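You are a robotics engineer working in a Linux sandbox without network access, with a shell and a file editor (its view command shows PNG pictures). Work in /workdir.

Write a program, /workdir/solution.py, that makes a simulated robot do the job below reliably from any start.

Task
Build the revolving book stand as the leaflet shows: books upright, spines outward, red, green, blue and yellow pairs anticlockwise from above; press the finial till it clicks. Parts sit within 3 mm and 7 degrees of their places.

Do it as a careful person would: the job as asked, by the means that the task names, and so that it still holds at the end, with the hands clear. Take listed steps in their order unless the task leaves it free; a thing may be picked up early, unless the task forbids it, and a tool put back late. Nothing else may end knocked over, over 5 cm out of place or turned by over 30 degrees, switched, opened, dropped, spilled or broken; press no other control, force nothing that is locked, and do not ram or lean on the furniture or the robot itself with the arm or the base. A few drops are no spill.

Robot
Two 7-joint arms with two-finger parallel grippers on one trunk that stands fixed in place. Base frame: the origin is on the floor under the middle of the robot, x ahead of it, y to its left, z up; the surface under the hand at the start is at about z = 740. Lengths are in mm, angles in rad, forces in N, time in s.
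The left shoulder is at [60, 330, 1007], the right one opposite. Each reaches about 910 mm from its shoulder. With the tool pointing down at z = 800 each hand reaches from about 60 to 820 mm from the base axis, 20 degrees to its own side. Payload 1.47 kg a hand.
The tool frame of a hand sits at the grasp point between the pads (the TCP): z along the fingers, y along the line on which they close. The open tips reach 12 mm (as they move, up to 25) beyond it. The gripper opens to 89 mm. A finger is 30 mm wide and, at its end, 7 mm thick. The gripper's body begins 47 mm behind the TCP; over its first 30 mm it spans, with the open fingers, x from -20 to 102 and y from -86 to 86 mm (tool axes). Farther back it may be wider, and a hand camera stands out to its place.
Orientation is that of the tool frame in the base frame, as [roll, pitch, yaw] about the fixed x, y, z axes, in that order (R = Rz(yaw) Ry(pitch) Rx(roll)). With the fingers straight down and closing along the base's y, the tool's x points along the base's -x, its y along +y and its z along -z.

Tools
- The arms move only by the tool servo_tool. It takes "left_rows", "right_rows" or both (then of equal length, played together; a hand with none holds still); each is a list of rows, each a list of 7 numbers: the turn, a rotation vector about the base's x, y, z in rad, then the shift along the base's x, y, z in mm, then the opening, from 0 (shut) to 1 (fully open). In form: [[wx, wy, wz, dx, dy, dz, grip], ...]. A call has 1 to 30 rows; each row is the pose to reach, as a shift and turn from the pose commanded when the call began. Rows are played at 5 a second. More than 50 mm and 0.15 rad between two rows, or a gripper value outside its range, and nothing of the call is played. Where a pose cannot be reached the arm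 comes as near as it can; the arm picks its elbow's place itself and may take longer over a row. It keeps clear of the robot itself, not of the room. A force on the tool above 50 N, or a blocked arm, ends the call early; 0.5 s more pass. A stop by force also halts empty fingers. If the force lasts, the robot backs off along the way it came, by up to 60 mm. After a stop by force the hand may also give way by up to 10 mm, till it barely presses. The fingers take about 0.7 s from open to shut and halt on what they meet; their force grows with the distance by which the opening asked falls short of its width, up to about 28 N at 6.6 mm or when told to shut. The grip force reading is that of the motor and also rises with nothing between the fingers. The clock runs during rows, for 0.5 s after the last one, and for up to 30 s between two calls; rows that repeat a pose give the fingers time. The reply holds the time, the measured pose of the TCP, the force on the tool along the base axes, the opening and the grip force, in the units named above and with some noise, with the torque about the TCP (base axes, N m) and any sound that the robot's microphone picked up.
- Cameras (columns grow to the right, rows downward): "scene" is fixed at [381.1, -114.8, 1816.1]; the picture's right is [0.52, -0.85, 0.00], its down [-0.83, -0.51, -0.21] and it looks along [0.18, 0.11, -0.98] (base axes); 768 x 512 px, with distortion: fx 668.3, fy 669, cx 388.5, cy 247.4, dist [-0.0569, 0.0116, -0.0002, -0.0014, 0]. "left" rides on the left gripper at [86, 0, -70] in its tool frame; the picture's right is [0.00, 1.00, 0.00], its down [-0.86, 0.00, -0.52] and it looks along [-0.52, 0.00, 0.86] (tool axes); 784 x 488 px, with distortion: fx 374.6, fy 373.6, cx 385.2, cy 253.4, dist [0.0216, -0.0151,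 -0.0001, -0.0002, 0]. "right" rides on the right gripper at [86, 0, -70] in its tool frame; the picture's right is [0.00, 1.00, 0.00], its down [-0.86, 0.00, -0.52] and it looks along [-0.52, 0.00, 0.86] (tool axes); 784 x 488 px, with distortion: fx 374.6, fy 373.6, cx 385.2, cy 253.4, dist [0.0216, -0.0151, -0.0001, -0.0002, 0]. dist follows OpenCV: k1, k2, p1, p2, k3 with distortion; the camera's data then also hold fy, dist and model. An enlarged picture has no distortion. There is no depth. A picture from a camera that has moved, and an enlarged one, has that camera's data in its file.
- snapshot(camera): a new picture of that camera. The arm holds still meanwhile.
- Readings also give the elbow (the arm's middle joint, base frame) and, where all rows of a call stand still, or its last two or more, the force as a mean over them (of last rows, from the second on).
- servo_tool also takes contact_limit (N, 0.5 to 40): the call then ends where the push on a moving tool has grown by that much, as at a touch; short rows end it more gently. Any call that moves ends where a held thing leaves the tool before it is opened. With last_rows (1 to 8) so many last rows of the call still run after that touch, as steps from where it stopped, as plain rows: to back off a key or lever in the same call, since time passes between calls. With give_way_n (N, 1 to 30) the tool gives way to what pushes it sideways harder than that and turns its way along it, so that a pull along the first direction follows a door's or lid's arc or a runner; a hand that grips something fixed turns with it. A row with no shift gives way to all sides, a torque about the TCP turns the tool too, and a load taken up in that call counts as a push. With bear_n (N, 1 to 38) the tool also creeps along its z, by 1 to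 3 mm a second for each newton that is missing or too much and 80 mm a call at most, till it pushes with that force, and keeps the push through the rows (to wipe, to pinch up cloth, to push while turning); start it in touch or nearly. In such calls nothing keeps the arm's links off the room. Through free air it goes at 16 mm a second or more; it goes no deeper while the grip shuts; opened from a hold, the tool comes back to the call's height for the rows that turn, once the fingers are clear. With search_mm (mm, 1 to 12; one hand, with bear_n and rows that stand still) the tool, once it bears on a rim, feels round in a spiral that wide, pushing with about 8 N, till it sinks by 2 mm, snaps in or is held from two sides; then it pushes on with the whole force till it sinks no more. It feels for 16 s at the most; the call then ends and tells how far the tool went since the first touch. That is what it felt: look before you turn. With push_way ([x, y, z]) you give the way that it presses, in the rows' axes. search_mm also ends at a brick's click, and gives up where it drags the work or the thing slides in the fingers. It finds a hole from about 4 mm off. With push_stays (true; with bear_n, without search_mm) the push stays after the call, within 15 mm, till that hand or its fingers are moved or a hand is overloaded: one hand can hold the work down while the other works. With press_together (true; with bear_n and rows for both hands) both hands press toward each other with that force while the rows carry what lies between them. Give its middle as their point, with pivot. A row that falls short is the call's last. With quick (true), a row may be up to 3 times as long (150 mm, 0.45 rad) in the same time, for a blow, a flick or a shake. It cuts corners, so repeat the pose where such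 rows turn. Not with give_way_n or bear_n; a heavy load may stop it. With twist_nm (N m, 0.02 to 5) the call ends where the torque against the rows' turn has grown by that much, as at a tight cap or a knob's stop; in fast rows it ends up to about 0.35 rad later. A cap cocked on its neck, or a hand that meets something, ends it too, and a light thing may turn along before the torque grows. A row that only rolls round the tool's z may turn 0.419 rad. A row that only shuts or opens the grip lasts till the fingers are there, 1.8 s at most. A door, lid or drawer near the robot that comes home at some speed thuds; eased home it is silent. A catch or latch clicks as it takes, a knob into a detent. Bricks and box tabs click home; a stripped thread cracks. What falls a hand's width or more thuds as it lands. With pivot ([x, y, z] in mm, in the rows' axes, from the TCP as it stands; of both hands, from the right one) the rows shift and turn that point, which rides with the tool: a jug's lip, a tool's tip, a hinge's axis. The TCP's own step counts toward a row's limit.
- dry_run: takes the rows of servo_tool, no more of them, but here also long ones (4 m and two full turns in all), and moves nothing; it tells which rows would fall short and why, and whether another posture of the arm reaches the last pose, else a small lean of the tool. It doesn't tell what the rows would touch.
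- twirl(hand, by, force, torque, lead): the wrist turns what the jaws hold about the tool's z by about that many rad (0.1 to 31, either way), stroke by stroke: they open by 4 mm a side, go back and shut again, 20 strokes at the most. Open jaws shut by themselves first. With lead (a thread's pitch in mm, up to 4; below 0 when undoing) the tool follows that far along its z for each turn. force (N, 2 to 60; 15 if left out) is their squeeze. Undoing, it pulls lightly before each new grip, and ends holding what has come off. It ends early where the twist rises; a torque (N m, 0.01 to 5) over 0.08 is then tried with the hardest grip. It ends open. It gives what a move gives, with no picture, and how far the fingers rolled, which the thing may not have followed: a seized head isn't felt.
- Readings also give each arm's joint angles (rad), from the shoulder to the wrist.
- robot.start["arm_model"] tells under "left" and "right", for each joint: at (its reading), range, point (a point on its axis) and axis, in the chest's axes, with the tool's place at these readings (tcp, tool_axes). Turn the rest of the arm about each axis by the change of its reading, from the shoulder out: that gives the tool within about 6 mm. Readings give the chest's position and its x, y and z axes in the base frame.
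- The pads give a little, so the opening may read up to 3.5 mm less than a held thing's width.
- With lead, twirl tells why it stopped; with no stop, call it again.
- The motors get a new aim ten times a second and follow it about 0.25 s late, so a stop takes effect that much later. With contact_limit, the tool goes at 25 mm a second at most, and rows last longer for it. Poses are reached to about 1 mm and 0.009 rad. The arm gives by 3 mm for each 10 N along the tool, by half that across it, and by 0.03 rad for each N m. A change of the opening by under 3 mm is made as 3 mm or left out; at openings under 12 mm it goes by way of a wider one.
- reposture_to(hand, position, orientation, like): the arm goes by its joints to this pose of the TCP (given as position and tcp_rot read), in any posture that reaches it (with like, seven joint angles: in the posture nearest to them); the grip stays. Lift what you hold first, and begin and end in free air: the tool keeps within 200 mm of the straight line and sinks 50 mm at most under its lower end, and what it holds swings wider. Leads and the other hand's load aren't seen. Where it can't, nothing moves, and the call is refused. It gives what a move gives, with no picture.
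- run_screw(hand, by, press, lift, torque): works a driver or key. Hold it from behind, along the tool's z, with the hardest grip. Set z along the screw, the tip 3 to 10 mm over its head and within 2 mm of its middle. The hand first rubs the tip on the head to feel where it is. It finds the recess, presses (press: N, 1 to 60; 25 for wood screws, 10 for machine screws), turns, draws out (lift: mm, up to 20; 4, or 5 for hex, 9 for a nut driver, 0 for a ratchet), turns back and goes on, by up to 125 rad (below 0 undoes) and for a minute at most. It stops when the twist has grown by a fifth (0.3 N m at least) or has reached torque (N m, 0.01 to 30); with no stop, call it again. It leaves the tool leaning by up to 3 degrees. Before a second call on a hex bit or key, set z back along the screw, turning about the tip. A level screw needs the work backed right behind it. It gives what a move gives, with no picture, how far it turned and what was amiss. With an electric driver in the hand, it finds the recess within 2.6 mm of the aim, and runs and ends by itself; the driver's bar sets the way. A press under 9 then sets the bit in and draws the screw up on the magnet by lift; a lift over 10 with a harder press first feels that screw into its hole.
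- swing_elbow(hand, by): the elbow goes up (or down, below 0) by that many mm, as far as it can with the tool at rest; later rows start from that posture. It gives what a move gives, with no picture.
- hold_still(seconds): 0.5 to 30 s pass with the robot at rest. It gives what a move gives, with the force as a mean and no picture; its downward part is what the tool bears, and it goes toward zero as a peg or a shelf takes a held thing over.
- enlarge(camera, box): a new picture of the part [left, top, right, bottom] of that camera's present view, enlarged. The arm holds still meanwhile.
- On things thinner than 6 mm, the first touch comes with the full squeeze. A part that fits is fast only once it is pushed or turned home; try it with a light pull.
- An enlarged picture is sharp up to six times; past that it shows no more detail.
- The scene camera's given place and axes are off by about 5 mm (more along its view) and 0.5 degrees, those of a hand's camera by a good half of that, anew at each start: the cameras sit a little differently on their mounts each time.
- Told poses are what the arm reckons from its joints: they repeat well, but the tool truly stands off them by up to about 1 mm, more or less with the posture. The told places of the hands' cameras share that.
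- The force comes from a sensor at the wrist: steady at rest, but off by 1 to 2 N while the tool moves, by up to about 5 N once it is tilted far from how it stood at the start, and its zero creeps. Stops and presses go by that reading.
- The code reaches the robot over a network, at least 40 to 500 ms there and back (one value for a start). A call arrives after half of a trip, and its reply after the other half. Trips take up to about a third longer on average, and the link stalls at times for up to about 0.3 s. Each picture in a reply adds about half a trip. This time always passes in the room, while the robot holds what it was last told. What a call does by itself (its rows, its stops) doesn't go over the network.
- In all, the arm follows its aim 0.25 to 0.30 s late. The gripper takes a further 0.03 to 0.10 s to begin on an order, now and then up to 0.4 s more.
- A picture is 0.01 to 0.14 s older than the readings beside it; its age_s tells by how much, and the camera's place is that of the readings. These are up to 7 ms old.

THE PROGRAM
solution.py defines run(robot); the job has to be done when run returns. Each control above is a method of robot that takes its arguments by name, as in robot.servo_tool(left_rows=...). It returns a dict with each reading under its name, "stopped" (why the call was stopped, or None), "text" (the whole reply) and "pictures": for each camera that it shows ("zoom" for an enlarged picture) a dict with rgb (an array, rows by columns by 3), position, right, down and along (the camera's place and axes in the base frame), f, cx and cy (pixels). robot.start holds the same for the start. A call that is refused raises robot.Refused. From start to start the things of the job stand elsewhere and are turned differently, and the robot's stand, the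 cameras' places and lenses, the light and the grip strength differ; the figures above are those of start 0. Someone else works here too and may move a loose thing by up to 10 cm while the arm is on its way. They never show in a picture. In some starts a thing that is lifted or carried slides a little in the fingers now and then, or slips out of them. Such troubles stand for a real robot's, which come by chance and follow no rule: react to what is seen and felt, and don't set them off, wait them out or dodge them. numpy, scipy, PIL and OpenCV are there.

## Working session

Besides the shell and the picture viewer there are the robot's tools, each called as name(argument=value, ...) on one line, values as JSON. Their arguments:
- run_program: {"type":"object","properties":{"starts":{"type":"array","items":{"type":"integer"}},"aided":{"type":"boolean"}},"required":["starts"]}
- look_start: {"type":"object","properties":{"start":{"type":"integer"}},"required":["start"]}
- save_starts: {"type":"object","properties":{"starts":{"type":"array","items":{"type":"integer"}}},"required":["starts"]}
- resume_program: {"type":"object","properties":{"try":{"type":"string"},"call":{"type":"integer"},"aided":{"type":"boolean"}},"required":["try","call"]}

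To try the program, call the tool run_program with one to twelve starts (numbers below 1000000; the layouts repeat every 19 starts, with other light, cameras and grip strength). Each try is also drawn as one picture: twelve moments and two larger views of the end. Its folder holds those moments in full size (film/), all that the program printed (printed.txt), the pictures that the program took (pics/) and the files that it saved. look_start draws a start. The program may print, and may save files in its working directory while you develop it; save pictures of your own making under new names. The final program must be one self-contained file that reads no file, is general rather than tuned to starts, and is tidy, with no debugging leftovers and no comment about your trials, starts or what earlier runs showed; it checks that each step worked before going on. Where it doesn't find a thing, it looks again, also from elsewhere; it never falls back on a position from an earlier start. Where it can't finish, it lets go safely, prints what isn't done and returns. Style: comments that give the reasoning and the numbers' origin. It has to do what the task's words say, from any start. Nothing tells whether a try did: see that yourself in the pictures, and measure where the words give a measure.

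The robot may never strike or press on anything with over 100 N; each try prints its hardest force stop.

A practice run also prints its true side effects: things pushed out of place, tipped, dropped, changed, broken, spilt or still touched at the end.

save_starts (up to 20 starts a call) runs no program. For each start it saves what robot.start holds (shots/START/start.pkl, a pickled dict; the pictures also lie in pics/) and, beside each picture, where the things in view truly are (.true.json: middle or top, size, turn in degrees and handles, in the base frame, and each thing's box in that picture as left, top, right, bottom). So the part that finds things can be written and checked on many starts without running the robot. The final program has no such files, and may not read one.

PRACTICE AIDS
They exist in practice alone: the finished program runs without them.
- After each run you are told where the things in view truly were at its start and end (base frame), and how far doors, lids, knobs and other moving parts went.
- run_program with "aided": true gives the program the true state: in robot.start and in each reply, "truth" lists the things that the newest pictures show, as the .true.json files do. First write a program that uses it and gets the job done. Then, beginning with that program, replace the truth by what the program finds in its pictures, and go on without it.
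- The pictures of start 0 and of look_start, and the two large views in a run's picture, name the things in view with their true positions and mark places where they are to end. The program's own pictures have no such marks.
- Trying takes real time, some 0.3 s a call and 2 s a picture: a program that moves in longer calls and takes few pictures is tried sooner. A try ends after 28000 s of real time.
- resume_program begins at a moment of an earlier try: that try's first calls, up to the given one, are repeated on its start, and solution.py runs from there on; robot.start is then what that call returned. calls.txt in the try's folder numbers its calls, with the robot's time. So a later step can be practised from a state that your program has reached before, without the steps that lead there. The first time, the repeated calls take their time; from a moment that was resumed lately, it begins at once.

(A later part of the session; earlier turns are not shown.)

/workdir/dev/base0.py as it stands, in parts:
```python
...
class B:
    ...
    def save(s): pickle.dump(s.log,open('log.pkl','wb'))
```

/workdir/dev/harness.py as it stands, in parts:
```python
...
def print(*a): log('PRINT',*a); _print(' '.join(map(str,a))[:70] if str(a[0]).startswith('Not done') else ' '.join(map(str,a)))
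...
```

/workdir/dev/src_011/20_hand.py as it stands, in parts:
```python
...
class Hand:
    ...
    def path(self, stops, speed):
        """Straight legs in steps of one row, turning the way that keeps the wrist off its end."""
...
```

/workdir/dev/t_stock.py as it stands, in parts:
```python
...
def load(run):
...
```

View /workdir/runs/077_start250/film.png

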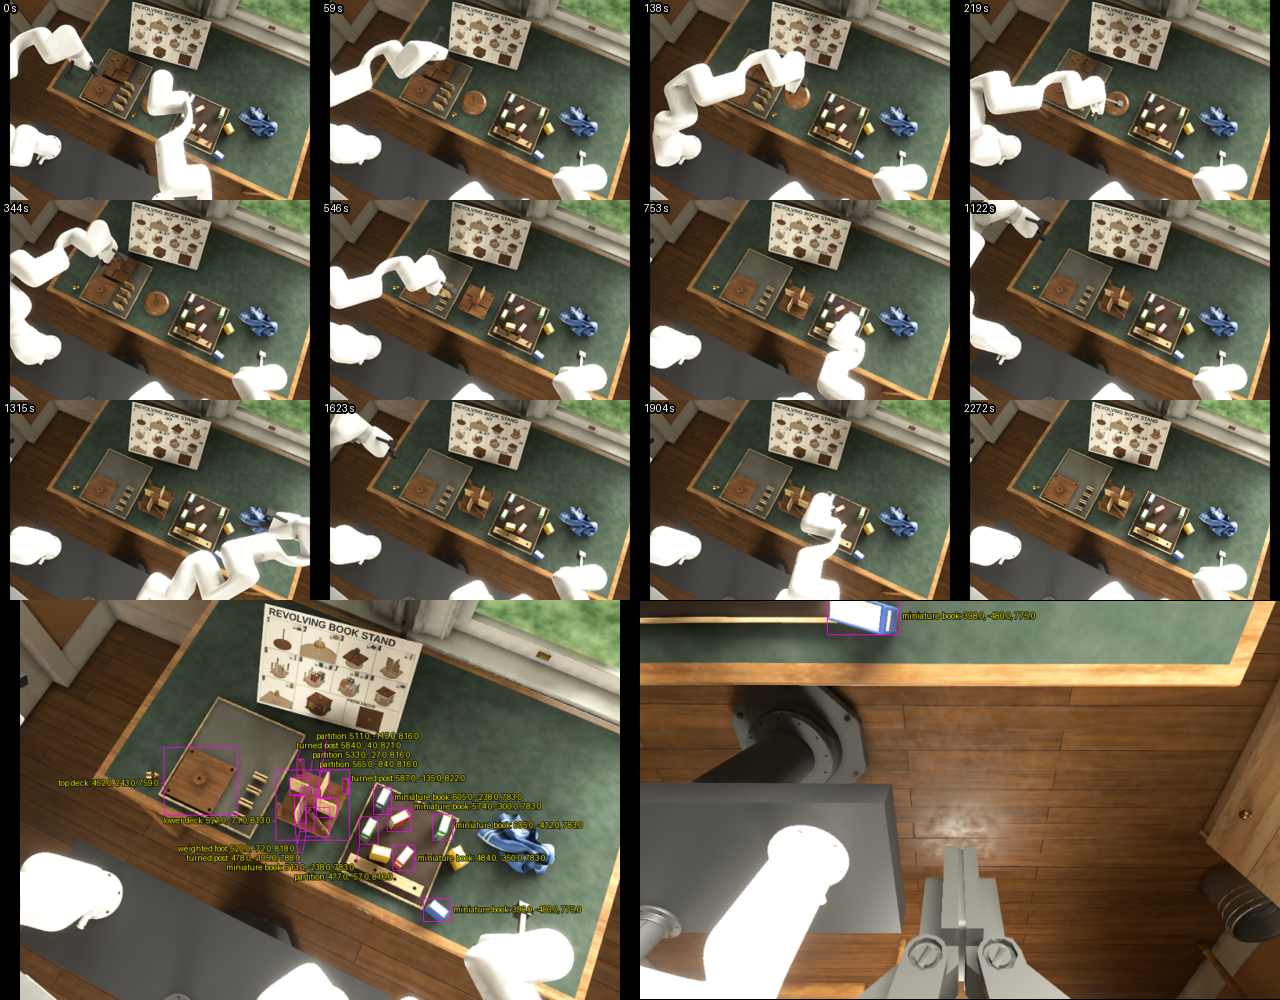

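View /workdir/runs/077_start259/film.png

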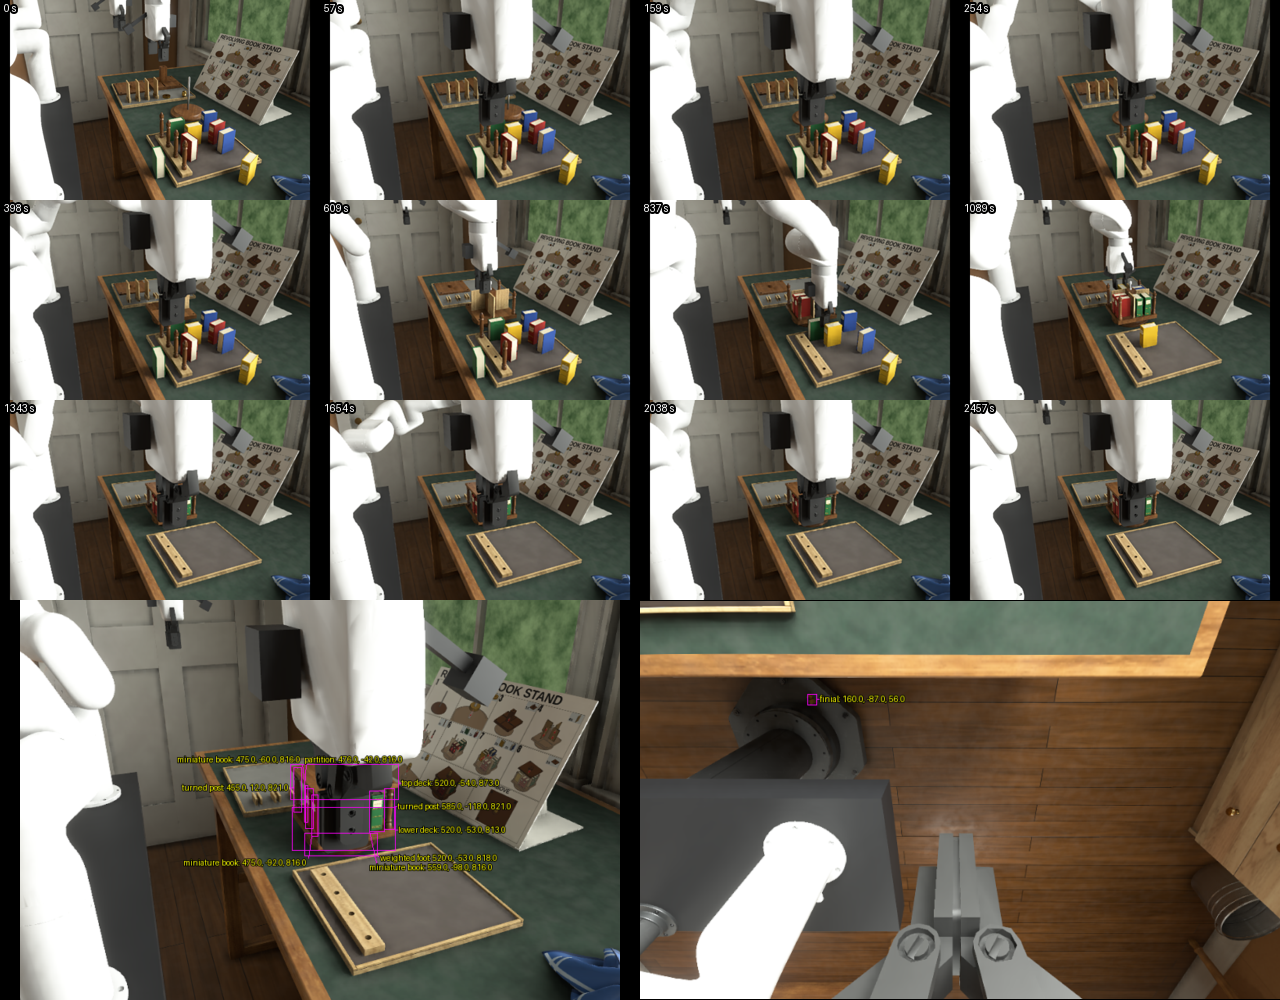

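```bash
cd /workdir && python3 - <<'E'
import json,glob,os
from PIL import Image, ImageDraw
def listing(run,a,b):
    out=[]
    for f in sorted(glob.glob(f'runs/{run}/pics/*.json'),key=lambda f:int(os.path.basename(f).split('_')[0])):
        n=int(os.path.basename(f).split('_')[0])
        if a<=n<=b:
            j=json.load(open(f)); out.append((n,f[:-5]+'.png',[round(x) for x in j['position']],[round(x,2) for x in j['along']]))
    return out
L=listing('077_start259',960,1400)
print(' '.join(f"{n}{os.path.basename(f).split('_')[1][0]}{p}" for n,f,p,a in L).replace(', ',','))
def sheet(items,name,cols=4,w=390):
    h=int(w*488/784); S=Image.new('RGB',(cols*w,h*((len(items)+cols-1)//cols)))
    for k,(n,f,p,a) in enumerate(items):
        im=Image.open(f).convert('RGB').resize((w,h)); ImageDraw.Draw(im).text((3,3),f"{n} {p}",fill=(255,255,0)); S.paste(im,((k%cols)*w,(k//cols)*h))
    S.save(name)
sheet(listing('077_start250',636,642),'dev/b.png',2,784)
Z=[x for x in L if 'zoom' in x[1]]
sheet(Z[:28],'dev/a.png')
E
```

```text
960l[464,297,1034] 962l[599,183,1034] 964l[490,44,1034] 966l[348,148,1034] 968z[586,-107,1049] 970z[560,276,1016] 973z[559,230,893] 978l[560,241,860] 985l[608,-52,1019] 992z[608,-53,1046] 994z[608,-8,1045] 996z[664,226,1015] 999z[704,205,886] 1003z[704,205,850] 1022z[607,557,1015] 1025z[651,558,876] 1033z[652,577,817] 1042z[443,-51,1022] 1043z[443,-51,1022] 1047z[446,-52,1004] 1051z[445,-53,1004] 1056z[446,-52,1001] 1058z[446,-53,1012] 1059z[446,-53,1012] 1062z[446,-50,1002] 1067z[444,-50,1000] 1075z[447,-53,1006] 1077z[449,-54,1012] 1078l[449,-54,1012] 1081z[445,-50,1002] 1088z[444,-51,1000] 1096z[445,-51,1001] 1098z[445,-50,1011] 1099z[445,-50,1011] 1102z[445,-50,1002] 1107z[445,-51,1002] 1112z[445,-50,1001] 1134l[537,70,1030] 1137l[624,-82,1029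] 1140l[475,-175,1030] 1143l[377,-29,1030] 1146z[610,555,1015] 1149z[653,554,878] 1157z[653,574,815] 1166z[445,-52,1023] 1167z[445,-52,1023] 1170z[446,-53,1004] 1175z[445,-53,1001] 1180z[445,-53,1001] 1182z[445,-52,1013] 1183z[445,-52,1013] 1186z[446,-52,1004] 1192z[445,-52,1001] 1200z[448,-54,1007] 1202z[449,-55,1013] 1203l[449,-55,1013] 1208z[445,-51,1001] 1213z[446,-53,1001] 1221z[448,-52,1007] 1223z[450,-51,1014] 1224l[450,-51,1014] 1228z[443,-52,1008] 1236z[448,-55,1008] 1244z[448,-50,1008] 1266l[446,65,1029] 1270l[615,15,1029] 1273l[571,-155,1029] 1276l[399,-117,1029] 1279z[610,553,1015] 1282z[656,551,879] 1290z[656,572,815] 1304l[489,163,1060] 1310l[651,21,1030] 1313l[512,-87,1029] 1315l[400,48,1029] 1319l[326,305,1174] 1323l[398,62,1174] 1327l[578,160,1175] 1331l[484,321,1174] 1335r[326,-434,1174] 1338r[328,-182,1173] 1341r[599,-220,1174] 1345r[494,-451,1174] 1352z[357,-29,1015] 1357z[349,-26,977] 1360l[309,-26,1029] 1362l[431,-152,1030] 1364l[563,-34,1030] 1366l[449,100,1029] 1369l[374,226,1174] 1372l[445,-18,1175] 1376l[627,80,1174] 1380l[531,242,1174] 1384r[375,-514,1174] 1387r[375,-261,1174] 1390r[647,-299,1174] 1393r[542,-531,1174] 1398z[587,-108,1036] 1400l[486,69,1029]
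```

View /workdir/dev/a.png

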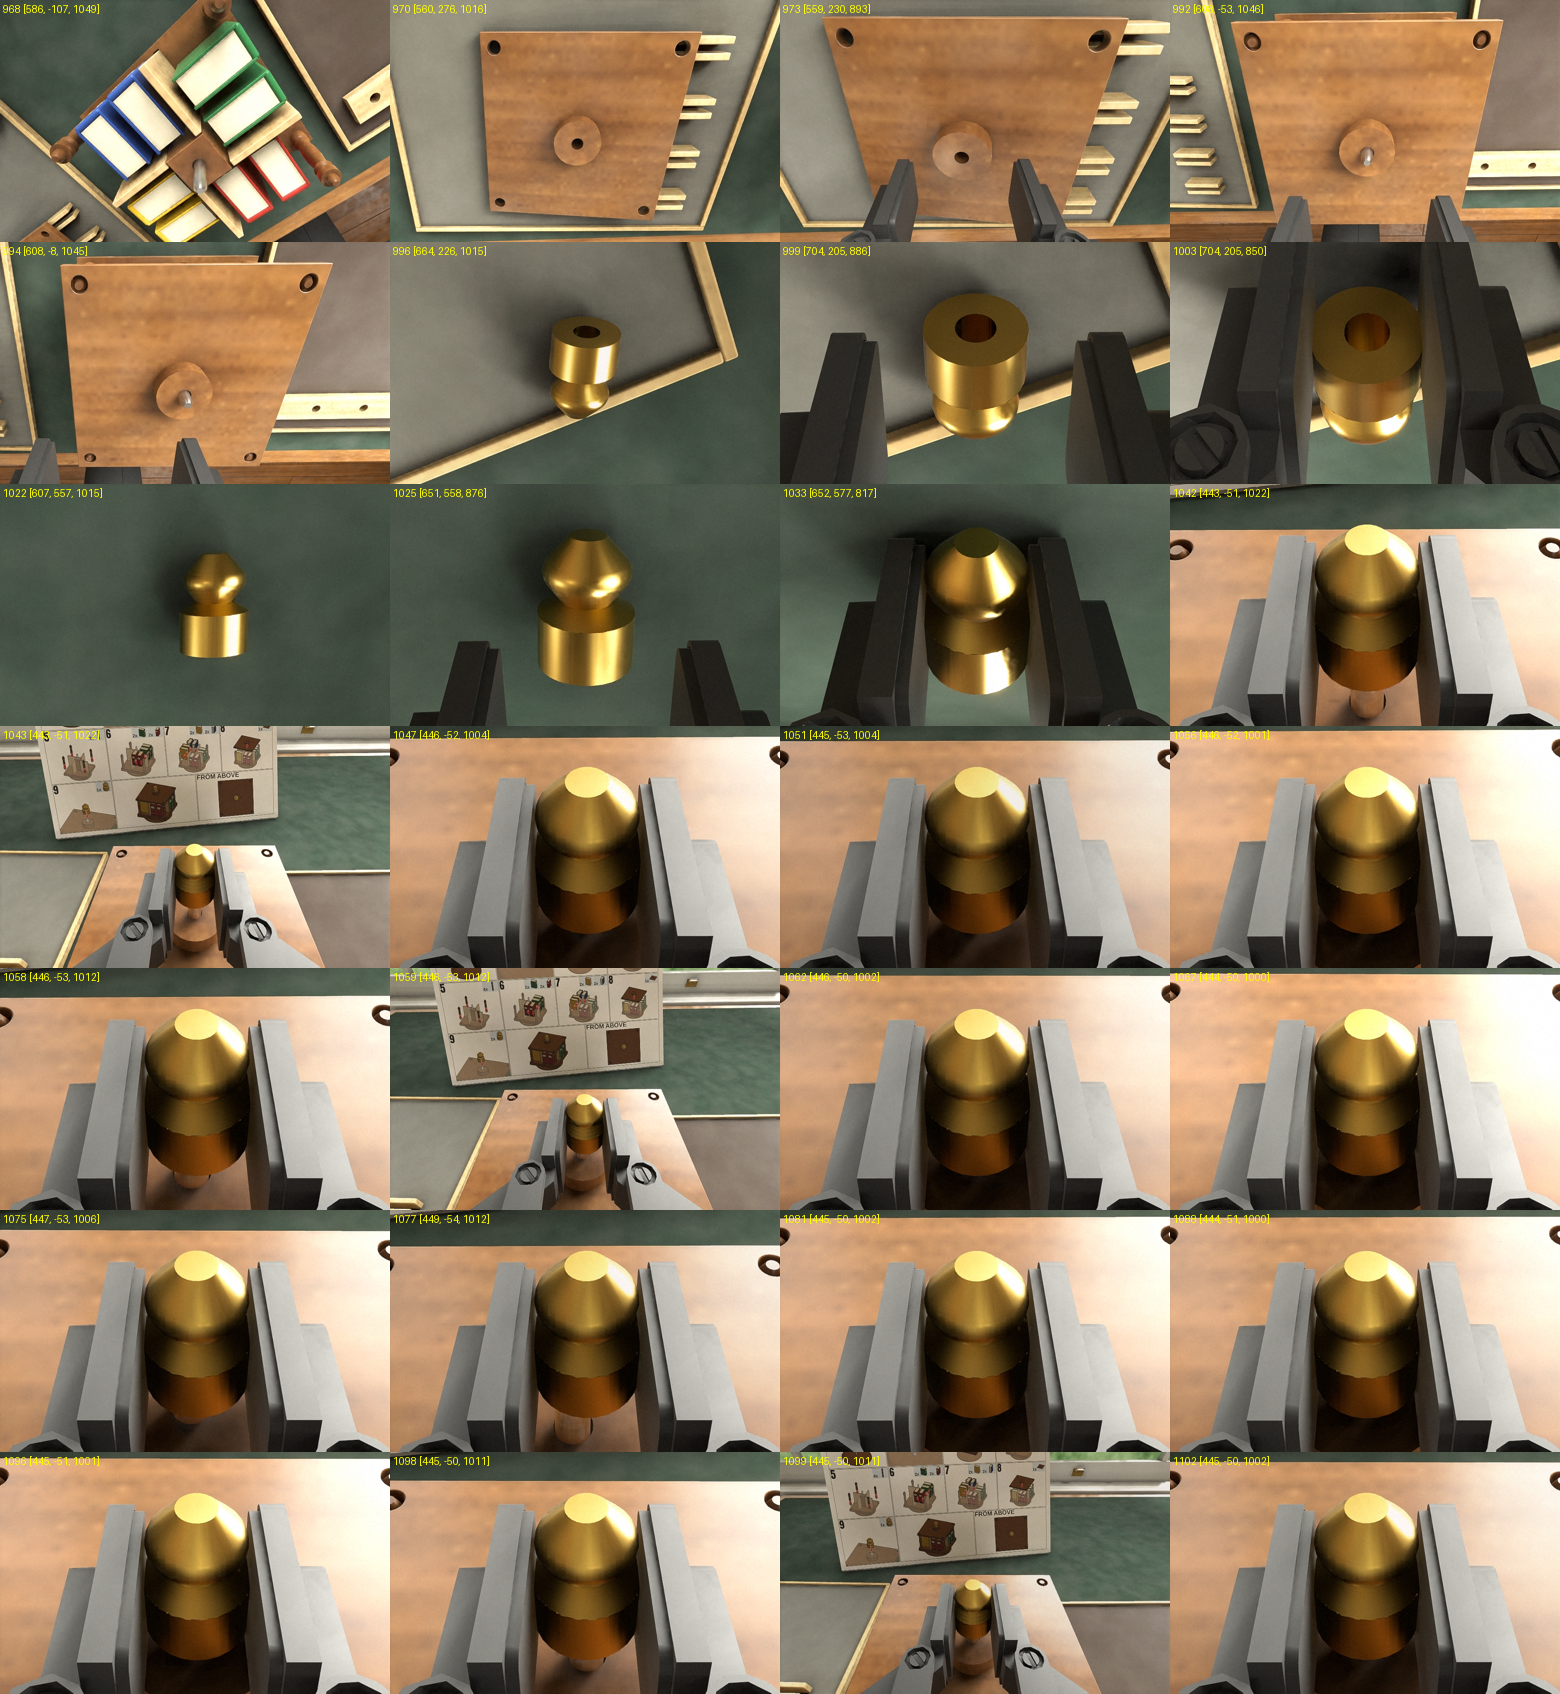

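View /workdir/dev/b.png

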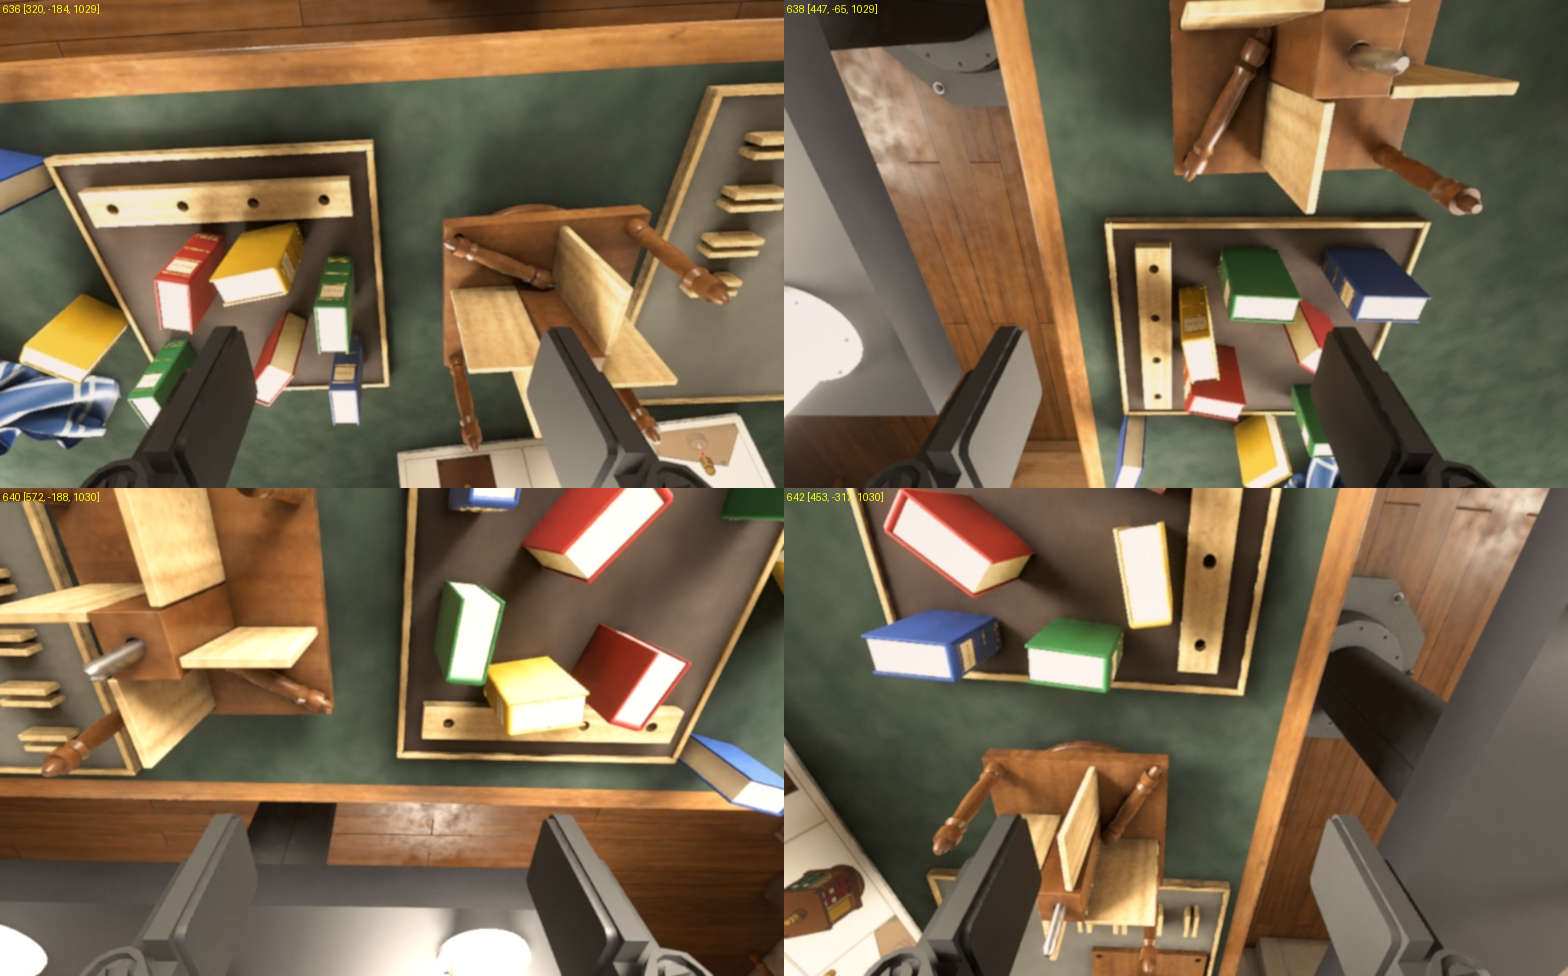

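```bash
cd /workdir && python3 - <<'E'
import json
for n in ('1003_zoom','1022_zoom','1025_zoom','1033_zoom','1042_zoom','1157_zoom','1166_zoom'):
    j=json.load(open(f'runs/077_start259/pics/{n}.json')); print(n,[round(x,1) for x in j['position']],[round(x,2) for x in j['along']])
E
sed -n 95,141p src/30_bench.py; grep -n "def sight" -A42 src/30_bench.py; sed -n 196,275p src/12_shapes.py; sed -n 622,650p src/30_bench.py; ls dev/*.py | tr '\n' ' '
```

```text
1003_zoom [703.9, 204.8, 850.0] [-0.23, -0.46, -0.86]
1022_zoom [606.7, 556.6, 1015.1] [0.0, -0.52, -0.86]
1025_zoom [650.9, 558.5, 876.0] [0.04, -0.51, -0.86]
1033_zoom [652.5, 576.6, 817.3] [0.04, -0.71, -0.7]
1042_zoom [443.3, -51.0, 1021.9] [0.78, -0.01, -0.63]
1157_zoom [652.8, 574.3, 815.3] [0.02, -0.73, -0.69]
1166_zoom [444.6, -51.6, 1023.3] [0.77, -0.01, -0.64]
        return best_fit(thing.shape, guess.pose, views, spread, thing.shape.middle, near)

    def recognise(self, thing, views, doubt=3.0, fallen=False):
        """Fits a thing that is known to within `doubt` mm and returns the support."""
        guesses, lean, yaw = [thing.pose], 0.015 if thing.shape in (POST, PARTITION) else 0.004, 0.015 * doubt
        if fallen or norm(thing.slant) > 0.03:
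            lean = yaw = 0.1 if fallen else yaw
        if thing.shape is FINIAL and not fallen:
            # It is too small to tell from afar which way round it lies.
            floor = at_height(thing.middle, thing.bottom)
            guesses, yaw = guesses + [upright(floor)] + [lying_finial(floor, k * PI / 3) for k in range(6)], 0.35
        fit = max((self.fit(thing, views, doubt, 3, lean, yaw, guess) for guess in guesses), key=lambda f: f.support)
        if fit.support > FAINT:
            thing.pose = fit.pose
            thing.simplify()
        return fit.support

    def rest(self, thing, eye):
        """Pictures tell lean and distance least well, so a thing that is nearly level at nearly the
        height of a known surface is put there, along the line of sight. A post that does not lie
        is in its rack or its hole, or leans in that hole's mouth."""
        holed, level = thing.shape is POST and thing.pose.R[2, 2] > 0.7, norm(thing.slant) < 0.035
        if level and not holed:
            thing.turn_by(thing.slant)
        sunk = holed * (PIN_DEPTH if thing.pose.R[2, 2] > 0.99 else 3.5)
        floors = [TABLE] * (not self.table.in_tray(thing.middle)) + [TRAY + 2 * holed, DECK_SEAT + PLATE - sunk]
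        above, way = min(thing.bottom - floors, key=abs), thing.middle - eye
        if abs(above) < (8 if level else 4):
            thing.pose = thing.pose.shifted(-above * way / way[2])

    def read_book(self, book, views):
        """Tells a book's cover, turns its pose the right way round and up, and returns the support.
        Glare can wash a cover out, so what is known of the book holds unless the views gainsay it."""
        screens, lean, ways = self.others(book), 0.004 if norm(book.slant) < 0.03 else 0.03, []
        trust = 0.08 if book.cover else 0
        book.cover = cover_of(book, views, screens)
        if not book.cover:
            return 0.0
        for way, bonus in ((book.at(book.pose), trust), (book.at(book.pose @ BOOK_REVERSED), 0)):
            if label_is_low(way, views, screens):
                way.turn_by([PI, 0, 0])
            fit = self.fit(book, views, 1.5, 2, lean, 0.03, way.pose)
            ways.append((fit.support + 0.3 * spine_evidence(book.at(fit.pose), views, screens) + bonus, fit))
        fit = max(ways, key=lambda pair: pair[0])[1]
        book.pose = fit.pose
        return fit.support

341:    def sight(self, hand, thing, grasps):
342-        """Looks closely from beside and then from just above the grasp. Where the two lines of sight
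343-        cross is the thing's height. The closer look comes last, as things may be moved meanwhile."""
344-        points, eyes, lines = self.obstacles(thing), [], []
345-        for first in (True, False):
346-            self.choose(hand, thing, grasps)
347-            outward = np.arctan2(*(thing.middle - self.spindle)[1::-1]) + len(self.tried)
348-            grasp = self.trying or Grasp(tool_pose(thing.middle, outward), 30, 40)
349-            tool = tool_pose(at_height(grasp([0, 0, 20]), thing.top + 45), heading_of(grasp))
350-            if first:
351-                self.view_from(hand, points, hand.beside(tool, 45).shifted(35 * UP), grasp.opening)
352-            else:
353-                while clearance(points, tool, grasp.opening) < 15:
354-                    tool = tool.shifted(5 * UP)
355-                hand.travel(tool, opening=grasp.opening)
356-            view, cover = hand.look(np.vstack([thing.cloud + 6 * first, thing.cloud - 6 * first])), thing.cover
357-            support = self.recognise(thing, [view], 3 if first else 1.5)
358-            if first and cover and support > FAINT:
359-                support = self.read_book(thing, [view])
360-            if support < SEEN or thing.cover != cover:
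361-                raise self.lost(thing)
362-            eyes.append(view.camera.p)
363-            lines.append(thing.middle - view.camera.p)
364-        share = np.linalg.lstsq(np.c_[lines[0], -lines[1]], eyes[1] - eyes[0], rcond=None)[0][1]
365-        thing.pose = thing.pose.shifted((share - 1) * lines[1])
366-        self.rest(thing, eyes[1])
367-        if not self.possible(thing):
368-            raise self.lost(thing)
369-        if hand.room(points, grasp, grasp.opening) < 5:
370-            view = hand.look()
371-            for other in self.others(thing, *self.built):
372-                if norm(other.middle - thing.middle) < 80 and self.recognise(other, [view], 1.5) > SEEN:
373-                    self.rest(other, view.camera.p)
374-
375-    def pick(self, hand, thing):
376-        """Takes a thing by the chosen grasp and lifts it clear of its rack or neighbours."""
377-        grasp, way = self.trying, self.trying.way
378-        ready = grasp.shifted(way / way[2] * (hand.aim.p[2] - 12 - grasp.p[2]))
379-        if hand.aim.angle_to(ready) > 0.2:
380-            ready = grasp.shifted(way / way[2] * (thing.top + 10 - lowest(grasp, finger_boxes(grasp.opening))))
381-            hand.travel(hand.lifted(ready), opening=grasp.opening)
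382-            blocked = hand.feel(ready, 25, 5)
383-        else:
    return pose(np.vstack([box_corners(box) for box in boxes]))[:, 2].min()


class Thing:
    """A part and where it was last seen or put."""

    def __init__(self, shape, pose, cover=None):
        self.shape, self.pose, self.cover = shape, pose, cover
        self.home = None    # where it was last taken from
        self.seat = None    # its pose on the lower deck, once it is there

    def at(self, pose):
        return Thing(self.shape, pose, self.cover)

    @property
    def colours(self):
        return [self.shape.colour, self.cover] if self.cover else [self.shape.colour]

    @property
    def cloud(self):
        return self.pose(self.shape.cloud)

    @property
    def middle(self):
        return self.pose(self.shape.middle)

    @property
    def bottom(self):
        return self.cloud[:, 2].min()

    @property
    def top(self):
        return self.cloud[:, 2].max()

    @property
    def stands(self):
        return self.pose.R[2, 2] > 0.85

    @property
    def slant(self):
        """The turn, in its own axes, that would lay it flat on its lowest face."""
        up = self.pose.R[2]
        return np.cross(np.sign(up) * (abs(up) == abs(up).max()), up)

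    def turn_by(self, vector):
        self.pose = nudged(self.pose, np.r_[0, 0, 0, vector], self.shape.middle)

    def simplify(self):
        """Of poses that look alike, takes the one with z upward and, for a turned part, y level."""
        if self.shape in SAME_UPSIDE_DOWN and self.pose.R[2, 2] < -0.1:
            self.turn_by([0, PI, 0])
        if isinstance(self.shape, Turned) and not self.stands:
            self.turn_by([0, 0, np.arctan2(-self.pose.R[2, 1], -self.pose.R[2, 0])])

    def __str__(self):
        return f"{self.cover} {self.shape.name}" if self.cover else self.shape.name
            for spot in (upright(place, k * PI / 6) for k in range(12)):
                tool = spot @ resting
                room = hand.room(points, tool, hand.grasp.opening)
                later = self.rate_grasps(user, [grasp.carried(spot) for grasp in grasps], points)
                rated.append((room + 20 * min(room, 4) - hand.strain(tool) - 0.5 * least - 20 * self.failures(tool, 60)
                              + (later[0][0] if later else -15), tool))
        self.trying = hand.best_of(rated, 25)
        self.set_down(hand, self.trying @ hand.held)
        self.tried.append(self.trying)    # should it have to be moved once more, then not to the same place
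        thing.simplify()
        self.rest(thing, thing.middle + UP)
dev/_cfg.py dev/acc.py dev/acc2.py dev/arm.py dev/audit.py dev/base0.py dev/ck.py dev/cks.py dev/collect.py dev/cols.py dev/drive.py dev/e1.py dev/e2.py dev/e3.py dev/ed.py dev/ends.py dev/exp1.py dev/exp2.py dev/f2.py dev/f_load.py dev/harness.py dev/last.py dev/leaf.py dev/lint.py dev/meas1.py dev/mini.py dev/mk_loads.py dev/mont.py dev/off.py dev/ov.py dev/probe.py dev/pushes.py dev/regrasp.py dev/shift.py dev/show.py dev/sol.py dev/t1.py dev/t163.py dev/t2.py dev/t_b.py dev/t_book.py dev/t_c.py dev/t_cal.py dev/t_col.py dev/t_fall.py dev/t_fall2.py dev/t_find.py dev/t_fit.py dev/t_fix.py dev/t_fix2.py dev/t_label.py dev/t_lev.py dev/t_load.py dev/t_near.py dev/t_near2.py dev/t_near3.py dev/t_p2.py dev/t_p73.py dev/t_pages.py dev/t_part.py dev/t_pg.py dev/t_post.py dev/t_post129.py dev/t_post2.py dev/t_print.py dev/t_reach.py dev/t_rim.py dev/t_sl.py dev/t_sl2.py dev/t_slide.py dev/t_spine.py dev/t_spot.py dev/t_stock.py dev/t_table.py dev/t_top.py dev/t_wal.py dev/t_wal2.py dev/t_wal3.py dev/t_wal4.py dev/t_wal5.py dev/t_wal6.py dev/track.py dev/tries.py dev/v_load.py dev/vis0.py dev/x_askew.py dev/x_exp.py dev/x_flip.py dev/x_model.py dev/x_old.py dev/x_part.py dev/x_resync.py dev/x_rim.py dev/x_room.py dev/x_stage.py dev/x_stage2.py dev/x_stress.py dev/x_unw.py 
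```

```bash
cd /workdir && grep -n "^def work_grasps" -A28 src/*.py | cut -d- -f3-; grep -n "^def any_grasps" -A55 src/*.py | cut -d- -f3-; grep -n "^class View" -A32 src/*.py | cut -d- -f3-; grep -n "LYING_POST =" -B1 -A1 src/*.py; sed -n 174,181p src/30_bench.py; grep -n "def fit(" -A14 src/30_bench.py;  grep -n "^def best_fit" -A22 src/*.py | cut -d- -f3-
```

```text
src/25_grasp.py:81:def work_grasps(thing):
    """The grasps by which a part can be built in."""
    return {BOOK: book_grasps, POST: post_grasps, FINIAL: finial_grasps}.get(thing.shape, plain_grasps)(thing)


def ways_to_rest(thing):
    """Directions of a thing that may point up when it is put down, each with a cost."""
    if isinstance(thing.shape, Turned):
        lying = -np.eye(3)[0]
        return [(up, 0) for up in {RING: (UP, -UP), FINIAL: (UP, lying), POST: (lying,)}[thing.shape]]
    sideways = [(side * axis, 14) for axis in np.eye(3)[:2] for side in (1, -1)]
    return sideways + [(UP, 0), (-UP, 0 if thing.shape in SAME_UPSIDE_DOWN else 20)]


def pinch_face(shape, axis):
    """Points 1.5 mm apart, midway between the pads, where a pinch along one of its axes holds a part."""
    face = shape.middle + grid(*[[0] if k == axis else np.linspace(-size, size, int(size / 0.75) + 1)
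                                 for k, size in enumerate(shape.size / 2)])
    if isinstance(shape, Turned):
        radius = np.interp(face[:, 2], *shape.profile.T)
        face = face[(np.hypot(face[:, 0], face[:, 1]) < 2.5) & (radius > radius.max() - 0.6)]
    return face


def any_grasps(thing, end=0):
    """Ways to pinch a thing however it lies, such that it can be put down again; or to pinch one `end`
    of it (1 or -1), such that this can be turned upward. Near the table the hand can tilt from 0.87 rad
    camera down to 1.2 rad camera up, so a pinch at one tilt and a release at another make a quarter turn."""
    shape, grasps = thing.shape, plain_grasps(thing)
src/25_grasp.py:105:def any_grasps(thing, end=0):
    """Ways to pinch a thing however it lies, such that it can be put down again; or to pinch one `end`
    of it (1 or -1), such that this can be turned upward. Near the table the hand can tilt from 0.87 rad
    camera down to 1.2 rad camera up, so a pinch at one tilt and a release at another make a quarter turn."""
    shape, grasps = thing.shape, plain_grasps(thing)
    if shape in BROAD:
        return grasps
    floor, cloud, body = thing.bottom + 1.2, thing.cloud, np.vstack([box_corners(box) for box in BODY_BOXES])
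    pinches = list(enumerate(thing.pose.R.T))
    if isinstance(shape, Turned) and thing.stands:
        pinches = [(1, thing.pose.R @ turn_z(k * PI / 6)[:, 1]) for k in range(6)]
    for (axis, closing), side, tilt in itertools.product(pinches, (1, -1), (0, -0.45, 0.4, 0.75, 1.05)):
        closing, width = side * closing, shape.size[axis]
        if width > 75 or abs(closing[2]) > 0.72:
            continue
        down = unit(closing * closing[2] - UP)
        across = np.cross(closing, down)
        R = np.c_[across, closing, down] @ turn([0, tilt, 0])
        ups = [(cost, thing.pose.R @ up) for up, cost in ([(end * UP, 0)] if end else ways_to_rest(thing))]
        ways = [(cost, np.arctan2(up @ R[:, 0], -up @ R[:, 2]), up) for cost, up in ups if abs(up @ closing) < 0.01]
        ways = [(cost + 2 * abs(then - 0.15), then, up) for cost, then, up in ways if -0.87 < then < 1.2]
        if not ways:
            continue
        ways.sort(key=lambda way: way[0])
        face = pinch_face(shape, axis)
        face = thing.pose(face[(face - shape.middle)[:, 2] * end > 30] if end else face)
        pads = box_corners(((-15, -width / 2 - 11, -38), (15, width / 2 + 11, 0))) @ R.T
        for along, depth in itertools.product((0, -6, 6, -12, 12, -20, 20), (7, 19, 31)):
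            # The fingertips' lowest corner goes `depth` under the face's top, but not into the floor.
            tips = face.mean(0) + along * across + 15 * np.clip(2 * tilt, -1, 1) * R[:, 0]
            tips = tips + down * ((face @ down).min() + depth - ((tips + pads) @ down).max())
            tips = tips + down / down[2] * max(floor - (tips + pads)[:, 2].min(), 0)
            x, _, z = ((face - tips) @ R).T
            held = face[(abs(x) < 15) & (z < 0) & (z > -38)]
            tool = Pose(tips - tip_reach(width) * R[:, 2], R)
            for cost, set_tilt, up in ways if len(held) >= 8 else []:
                # When the thing is put down, the fingers have to clear the table, and palm and camera a tray.
                underside = (cloud @ up).min()
                if ((tips + pads) @ up).min() > underside + 0.8 and (tool(body) @ up).min() > underside + 10:
                    shaky = 25 / np.sqrt(len(held)) + 0.1 * norm(held.mean(0) - thing.middle) + 2 * abs(tilt)
                    grasps.append(Grasp(tool, width, width + 9, cost + shaky, set_tilt))
                    break
    return grasps


def askew_grasps(thing, spindle):
    """Close by the stand the wide gripper fits only side on, however a round part lies there. Such a
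    pinch turns the part or holds it askew, so it serves only to get it out into the open."""
    if thing.shape not in (POST, FINIAL) or thing.top > thing.bottom + 35 or norm(thing.middle - spindle) > 190:
        return []
    grasps, width, cloud = [], GRIPS[thing.shape][0], thing.cloud
    for along, heading, tilt, ahead in itertools.product((0, -32, 32) if thing.shape is POST else (-8, 7),
                                                         np.arange(24) * PI / 12, (-0.4, 0, 1.05), (0, -9, 9, 15)):
        place = thing.middle + along * thing.pose.R[:, 2] + ahead * turn_z(heading)[:, 0]
        tips = tool_pose(at_height(place, thing.bottom + 1.2 + 15 * abs(np.sin(tilt))), heading, tilt)
        x, y, z = tips.inverse()(cloud).T
src/14_view.py:23:class View:
    """One picture of a hand camera, freed of lens distortion."""

    def __init__(self, picture, hand):
        self.hand, self.tool = hand, hand.pose
        self.fingers = finger_boxes(hand.opening)
        self.load = [hand.thing.at(hand.thing.pose)] if hand.thing else []
        # The camera's data count from a pixel's corner, OpenCV from its middle.
        self.K = np.array([[picture["f"], 0, picture["cx"] - 0.5],
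                           [0, picture.get("fy", picture["f"]), picture["cy"] - 0.5], [0, 0, 1]])
        self.rgb = np.ascontiguousarray(picture["rgb"], np.uint8)
        self.size = self.rgb.shape[1::-1]
        if picture.get("dist") is not None:
            maps = cv2.initUndistortRectifyMap(self.K, np.array(picture["dist"], float), None, self.K,
                                               self.size, cv2.CV_32FC1)
            self.rgb = cv2.remap(self.rgb, *maps, cv2.INTER_CUBIC, borderMode=cv2.BORDER_REPLICATE)
        self.smooth = cv2.GaussianBlur(self.rgb.astype(np.float32), (0, 0), 0.9)
        self.told = camera_pose(picture)
        self.masks = {}

    @property
    def camera(self):
        return self.told @ self.hand.mount

    def project(self, points):
        q = self.camera.inverse()(np.atleast_2d(points)) @ self.K.T
        return q[:, :2] / np.maximum(q[:, 2:], 1.0)

    def sees(self, points, screens=()):
        """Which points lie in the picture, hidden neither by the fingers nor by other things."""
        pixels = self.project(points)
        seen = (pixels > 3).all(1) & (pixels < np.subtract(self.size, 4)).all(1)
        for pose, boxes in [(self.tool, self.fingers)] + [(t.pose, t.shape.boxes) for t in screens]:
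src/12_shapes.py-132-              [(8.01, 6.7, 30), (89, 6.7, 36), (98.2, 2.2, 16)], [((-6.5, -6.5, 0), (6.5, 6.5, 98))], 2.5)
src/12_shapes.py:133:LYING_POST = Pose(7 * UP, turn([0, PI / 2, 0])) @ Pose(-POST.middle)
src/12_shapes.py-134-FINIAL = Turned("finial", "brass", [(0, 11), (13, 11), (15.5, 5.8), (21, 9.7), (24, 9.9), (31, 4)],
                if len(found) < len(wanted) and not self.taken(thing) and self.possible(thing):
                    found.append(thing)
                    self.loose.append(thing)
            for book in found if shape is BOOK else []:
                self.read_book(book, views)
                if not book.cover or sum(thing.cover == book.cover for thing in self.others()) > 2:
                    self.loose.remove(book)

87:    def fit(self, thing, views, shift, rise, lean, yaw, guess=None):
88-        """Fits a thing whose place, height, lean and yaw are known to about these amounts."""
89-        guess = thing.at(guess or thing.pose)
90-        spread = np.sqrt(np.square([[shift, shift, rise], [lean, lean, yaw]]) @ guess.pose.R ** 2).ravel()
91-        spread[5] *= not isinstance(thing.shape, Turned)
92-        if thing.shape is PARTITION and lean < 0.02 and guess.stands:
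93-            spread[4] = 0.004    # it stands on its whole length, so it leans only sideways
94-        near = [other for other in self.others(thing, self.working.thing) if norm(other.middle - guess.middle) < 170]
95-        return best_fit(thing.shape, guess.pose, views, spread, thing.shape.middle, near)
96-
97-    def recognise(self, thing, views, doubt=3.0, fallen=False):
98-        """Fits a thing that is known to within `doubt` mm and returns the support."""
99-        guesses, lean, yaw = [thing.pose], 0.015 if thing.shape in (POST, PARTITION) else 0.004, 0.015 * doubt
100-        if fallen or norm(thing.slant) > 0.03:
101-            lean = yaw = 0.1 if fallen else yaw
src/14_view.py:200:def best_fit(shape, guess, views, spread, about=(0, 0, 0), screens=()):
    """A fit can settle on a parallel edge, so a doubtful one is tried again from where it ended."""
    best = Fit(shape, guess, views, spread, about, screens)
    for _ in range(3):
        if best.support > 0.9:
            break
        best = max(best, Fit(shape, guess, views, spread, about, screens, best.step), key=lambda f: f.support)
    return best


def calibrate(hand, fits, level):
    """Finds how the camera sits on its mount: only with the right mount do views of the deck
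    from several headings and places agree. Returns the deck's pose and the misfit in pixels."""
    deck = upright(at_height(np.mean([fit.pose.p for fit in fits], axis=0), level), fits[0].pose.yaw)

    def misses(x):
        hand.mount = nudged(Pose(), x[:6])
        return np.concatenate([(fit.edges[0].shift(nudged(deck, x[6:])) - fit.matched) * np.sqrt(fit.weight)
                               for fit in fits])

    # The mount is told to 3 mm and 0.3 degrees; the deck lies level at a known height.
    spread = np.array([3, 3, 3, 0.005, 0.005, 0.005, 9, 9, 0.05, 0.001, 0.001, 0.1])
    x = np.zeros(12)
```

```bash
cd /workdir; cat dev/t_post129.py | head -50; cat dev/off.py | head -60; grep -n "def clear_of" -A14 src/14_view.py; grep -n "^def votes(" -A8 src/16_find.py; grep -n "^def gaps_to" -A8 src/*.py | cut -d- -f3-; grep -n "^LOWER_DECK" -A3 src/12_shapes.py; ls runs/077_start250/pics/*.png | sed 's/.*\///' | sort -n | awk -F_ '$1>520 && $1<616' | tr '\n' ' '; python3 - <<'E'
import json
print([round(json.load(open(f'/workdir/runs/077_start259/pics/{n}_zoom.json'))['position'][2],1) for n in (1047,1051,1056,1062,1067,1075,1081,1088,1096,1102,1107,1112,1170,1175,1180,1186,1192,1200,1208,1213,1221,1228,1236,1244)])
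E
```

```text
from off import *
D=Dump('038_start129'); J=load_ck(sorted(glob.glob('/workdir/runs/038_start129/ck_3[78]*.pkl'))[-1])
J.loose=[t for t in J.loose if t.shape is not POST]; J.working=J.right; J.hints=[]; J.doubted=[]
sets=sorted({tuple(f['views']) for f in D.fits if f['shape']=='post' and len(f['views'])==4 and f['views'][0]>=90 and D.views[f['views'][0]]['side']=='right'})
true=Thing(POST,upright([459,-271,754.7],np.radians(16))@Pose(R=turn([0,PI/2,0]))@Pose(-POST.middle))
import sys,pickle,glob,time; sys.path.insert(0,'/workdir/dev')
from sol import *; from mont import mont
np.set_printoptions(precision=2,suppress=True,linewidth=170)
CAM=Pose([86,0,-70],np.array([[0,1,0],[-np.cos(.5431),0,-np.sin(.5431)],[-np.sin(.5431),0,np.cos(.5431)]]).T)
class FH:
    def __init__(s): s.mount=Pose(); s.balance=np.ones(3); s.opening=0; s.pose=Pose(); s.thing=None
def mkview(pic,h=None,opening=0):
    h=h or FH(); h.opening=opening; v=View(pic,h); v.tool=v.told@CAM.inverse(); return v
def overlay(v,items,k=1,crop=None):
    img=cv2.resize(v.rgb,None,fx=k,fy=k,interpolation=cv2.INTER_CUBIC); U=[]
    for shape,pose in items:
        X=pose(shape.outline(pose.inverse()(v.camera.p))[:,:3]); X=X[v.sees(X)]
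        for u in v.project(X):
            U.append(u); cv2.circle(img,tuple(np.round(((u+.5)*k-.5)*16).astype(int).tolist()),12,(255,0,255),-1,cv2.LINE_AA,4)
    if crop and U:
        c=((np.min(U,0)+np.max(U,0))/2*k).astype(int); x,y=np.clip(c-crop//2,0,np.array(img.shape[1::-1])-crop); img=img[y:y+crop,x:x+crop]
    return img
def score(samples,pose,views,sig=0.2):
    """mean edge strength near samples (callable eye->samples)"""
    tot=[]
    for v in views:
        class S: outline=staticmethod(samples)
        e=Edges(S,pose,v,np.zeros(6),np.zeros(3),())
        w=np.hypot(.6,sig*v.K[0,0]/norm(pose.p-v.camera.p))
        if len(e.points): tot.append((e.strengths/(1+(e.offsets/w)**2)).max(1))
    return np.concatenate(tot).mean()
import sol
SH={s.name:s for s in vars(sol).values() if isinstance(s,Shape)}
class Dump:
    def __init__(s,run):
        s.dir=glob.glob('/workdir/runs/'+(run if 'start' in run else run+'_*'))[0]
        d=pickle.load(open(s.dir+'/dump.pkl','rb')); s.views,s.fits=d['views'],d['fits']; s.h={}; s.d=d
        for k in d['mount']: s.h[k]=FH(); s.h[k].mount=Pose(*d['mount'][k]); s.h[k].balance=d['balance'][k]; s.h[k].side=k
    def view(s,i):
        e=s.views[i]; h=s.h[e['side']]; h.pose=Pose(*e['tool']); h.opening=e['opening']; h.thing=e.get('load') and Thing(SH[e['load'][0]],Pose(*e['load'][1:]))
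        return View(dict(e['pic'],rgb=cv2.imdecode(e['jpg'],1)),h)
    def args(s,k):
        f=s.fits[k]
        return dict(shape=SH[f['shape']],guess=Pose(*f['guess']),views=[s.view(i) for i in f['views']],spread=f['spread'],about=f['about'],screens=[Thing(SH[n],Pose(p,R)) for n,p,R in f['screens']])
def crop(v,shape,pose,size):
    X=pose(shape.outline(pose.inverse()(v.camera.p))[:,:3]); X=X[v.sees(X)]; U=v.project(X)
    if not len(U): return cv2.resize(v.rgb,(size,size))
    c=(U.min(0)+U.max(0))/2; k=size/((U.max(0)-U.min(0)).max()*1.15+10)
    img=cv2.warpAffine(v.rgb,np.array([[k,0,size/2-k*c[0]],[0,k,size/2-k*c[1]]]),(size,size),flags=cv2.INTER_CUBIC)
    for u in (U-c)*k+size/2: cv2.circle(img,tuple(np.round(u*16).astype(int).tolist()),12,(255,0,255),-1,cv2.LINE_AA,4)
    return img
def load_ck(path):
    import types,io
    m=types.ModuleType('_ck'); sys.modules['_ck']=m
    for c in (Job,Hand,View,Pose,Thing,Grasp,Table): setattr(m,c.__name__,c)
    def vset(s,d):
        s.__dict__.update(d); s.rgb=cv2.imdecode(d['rgb'],1); s.smooth=cv2.GaussianBlur(s.rgb.astype(np.float32),(0,0),0.9); s.masks={}
    View.__setstate__=vset
    S={s.name:s for s in (FOOT,RING,LOWER_DECK,TOP_DECK,PARTITION,POST,FINIAL,BOOK,LEAFLET,*TRAYS)}
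    class U(pickle.Unpickler):
        def persistent_load(s,i): return None if i=='robot' else S[i]
    return U(open(path,'rb')).load()[0]
60:    def clear_of(self, screens):
61-        """Where the picture shows neither the fingers nor these things."""
62-        mask, camera = np.ones(self.size[::-1], np.uint8), self.camera
63-        for pose, boxes in [(self.tool, self.fingers)] + [(t.pose, t.shape.boxes) for t in screens]:
64-            for low, high in boxes:
65-                points = pose(box_points((np.add(low, -3), np.add(high, 3)), 60))
66-                points = points[camera.inverse()(points)[:, 2] > 20]
67-                if len(points):
68-                    cv2.fillConvexPoly(mask, cv2.convexHull(self.project(points).astype(np.int32)), 0)
69-        return mask.astype(np.float32)
70-
71-    def felt_balance(self):
72-        """Channel gains that give the table's felt its usual tint, undoing the colour cast."""
73-        r, g, b = self.smooth.transpose(2, 0, 1)
74-        felt = np.median(self.smooth[(g > 1.06 * r) & (g > b) & (g < 1.7 * r)], axis=0)
157:def votes(view, layer, points):
158-    u, v = np.clip(view.project(points.reshape(-1, 3)) + 0.5, 0, np.subtract(view.size, 1)).astype(int).T
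159-    return layer[v, u].reshape(points.shape[:-1])
160-
161-
162-def find_covered_posts(views, known, area, spindle):
163-    """One that has rolled against the foot may show no more than its ends from under the deck."""
164-    poses = [upright(spindle, yaw) @ Pose([along, out, 0]) @ LYING_POST
165-             for yaw, along, out in grid(np.arange(120) * PI / 60, np.arange(-42, 43, 6), (77, 82, 88))]
src/12_shapes.py:57:def gaps_to(points, pose, boxes):
    """How far each point is from boxes at a pose."""
    q = pose.inverse()(points)
    return np.min([np.linalg.norm(np.maximum(np.maximum(low - q, q - high), 0), axis=1) for low, high in boxes], axis=0)


class Shape:
    """A part's colour, its visible edges, boxes that block the view, and points that fill its bulk."""

114:LOWER_DECK = Shape("lower deck", "walnut", [
115-    fourfold(line((75, -75, 15), (75, 75, 15), 24), line((75, -75, 0), (75, 75, 0), 8),
116-             circle((HOLE_AT, HOLE_AT, 15), 4.25, 16),
117-             line((18, -10.75, 15), (70, -10.75, 15), 10), line((18, -16.25, 15), (70, -16.25, 15), 10),
526_zoom.png 528_zoom.png 534_zoom.png 539_zoom.png 550_zoom.png 560_zoom.png 561_zoom.png 563_zoom.png 564_zoom.png 567_zoom.png 573_zoom.png 584_zoom.png 588_zoom.png 590_zoom.png 596_right.png 598_right.png 600_right.png 602_right.png 606_right.png 610_right.png 612_right.png 615_right.png [1003.6, 1004.1, 1001.0, 1001.9, 1000.4, 1006.1, 1001.7, 1000.2, 1000.7, 1002.5, 1002.4, 1000.6, 1004.5, 1001.2, 1000.9, 1003.5, 1001.2, 1006.9, 1001.0, 1000.9, 1006.7, 1008.1, 1007.9, 1008.0]
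```

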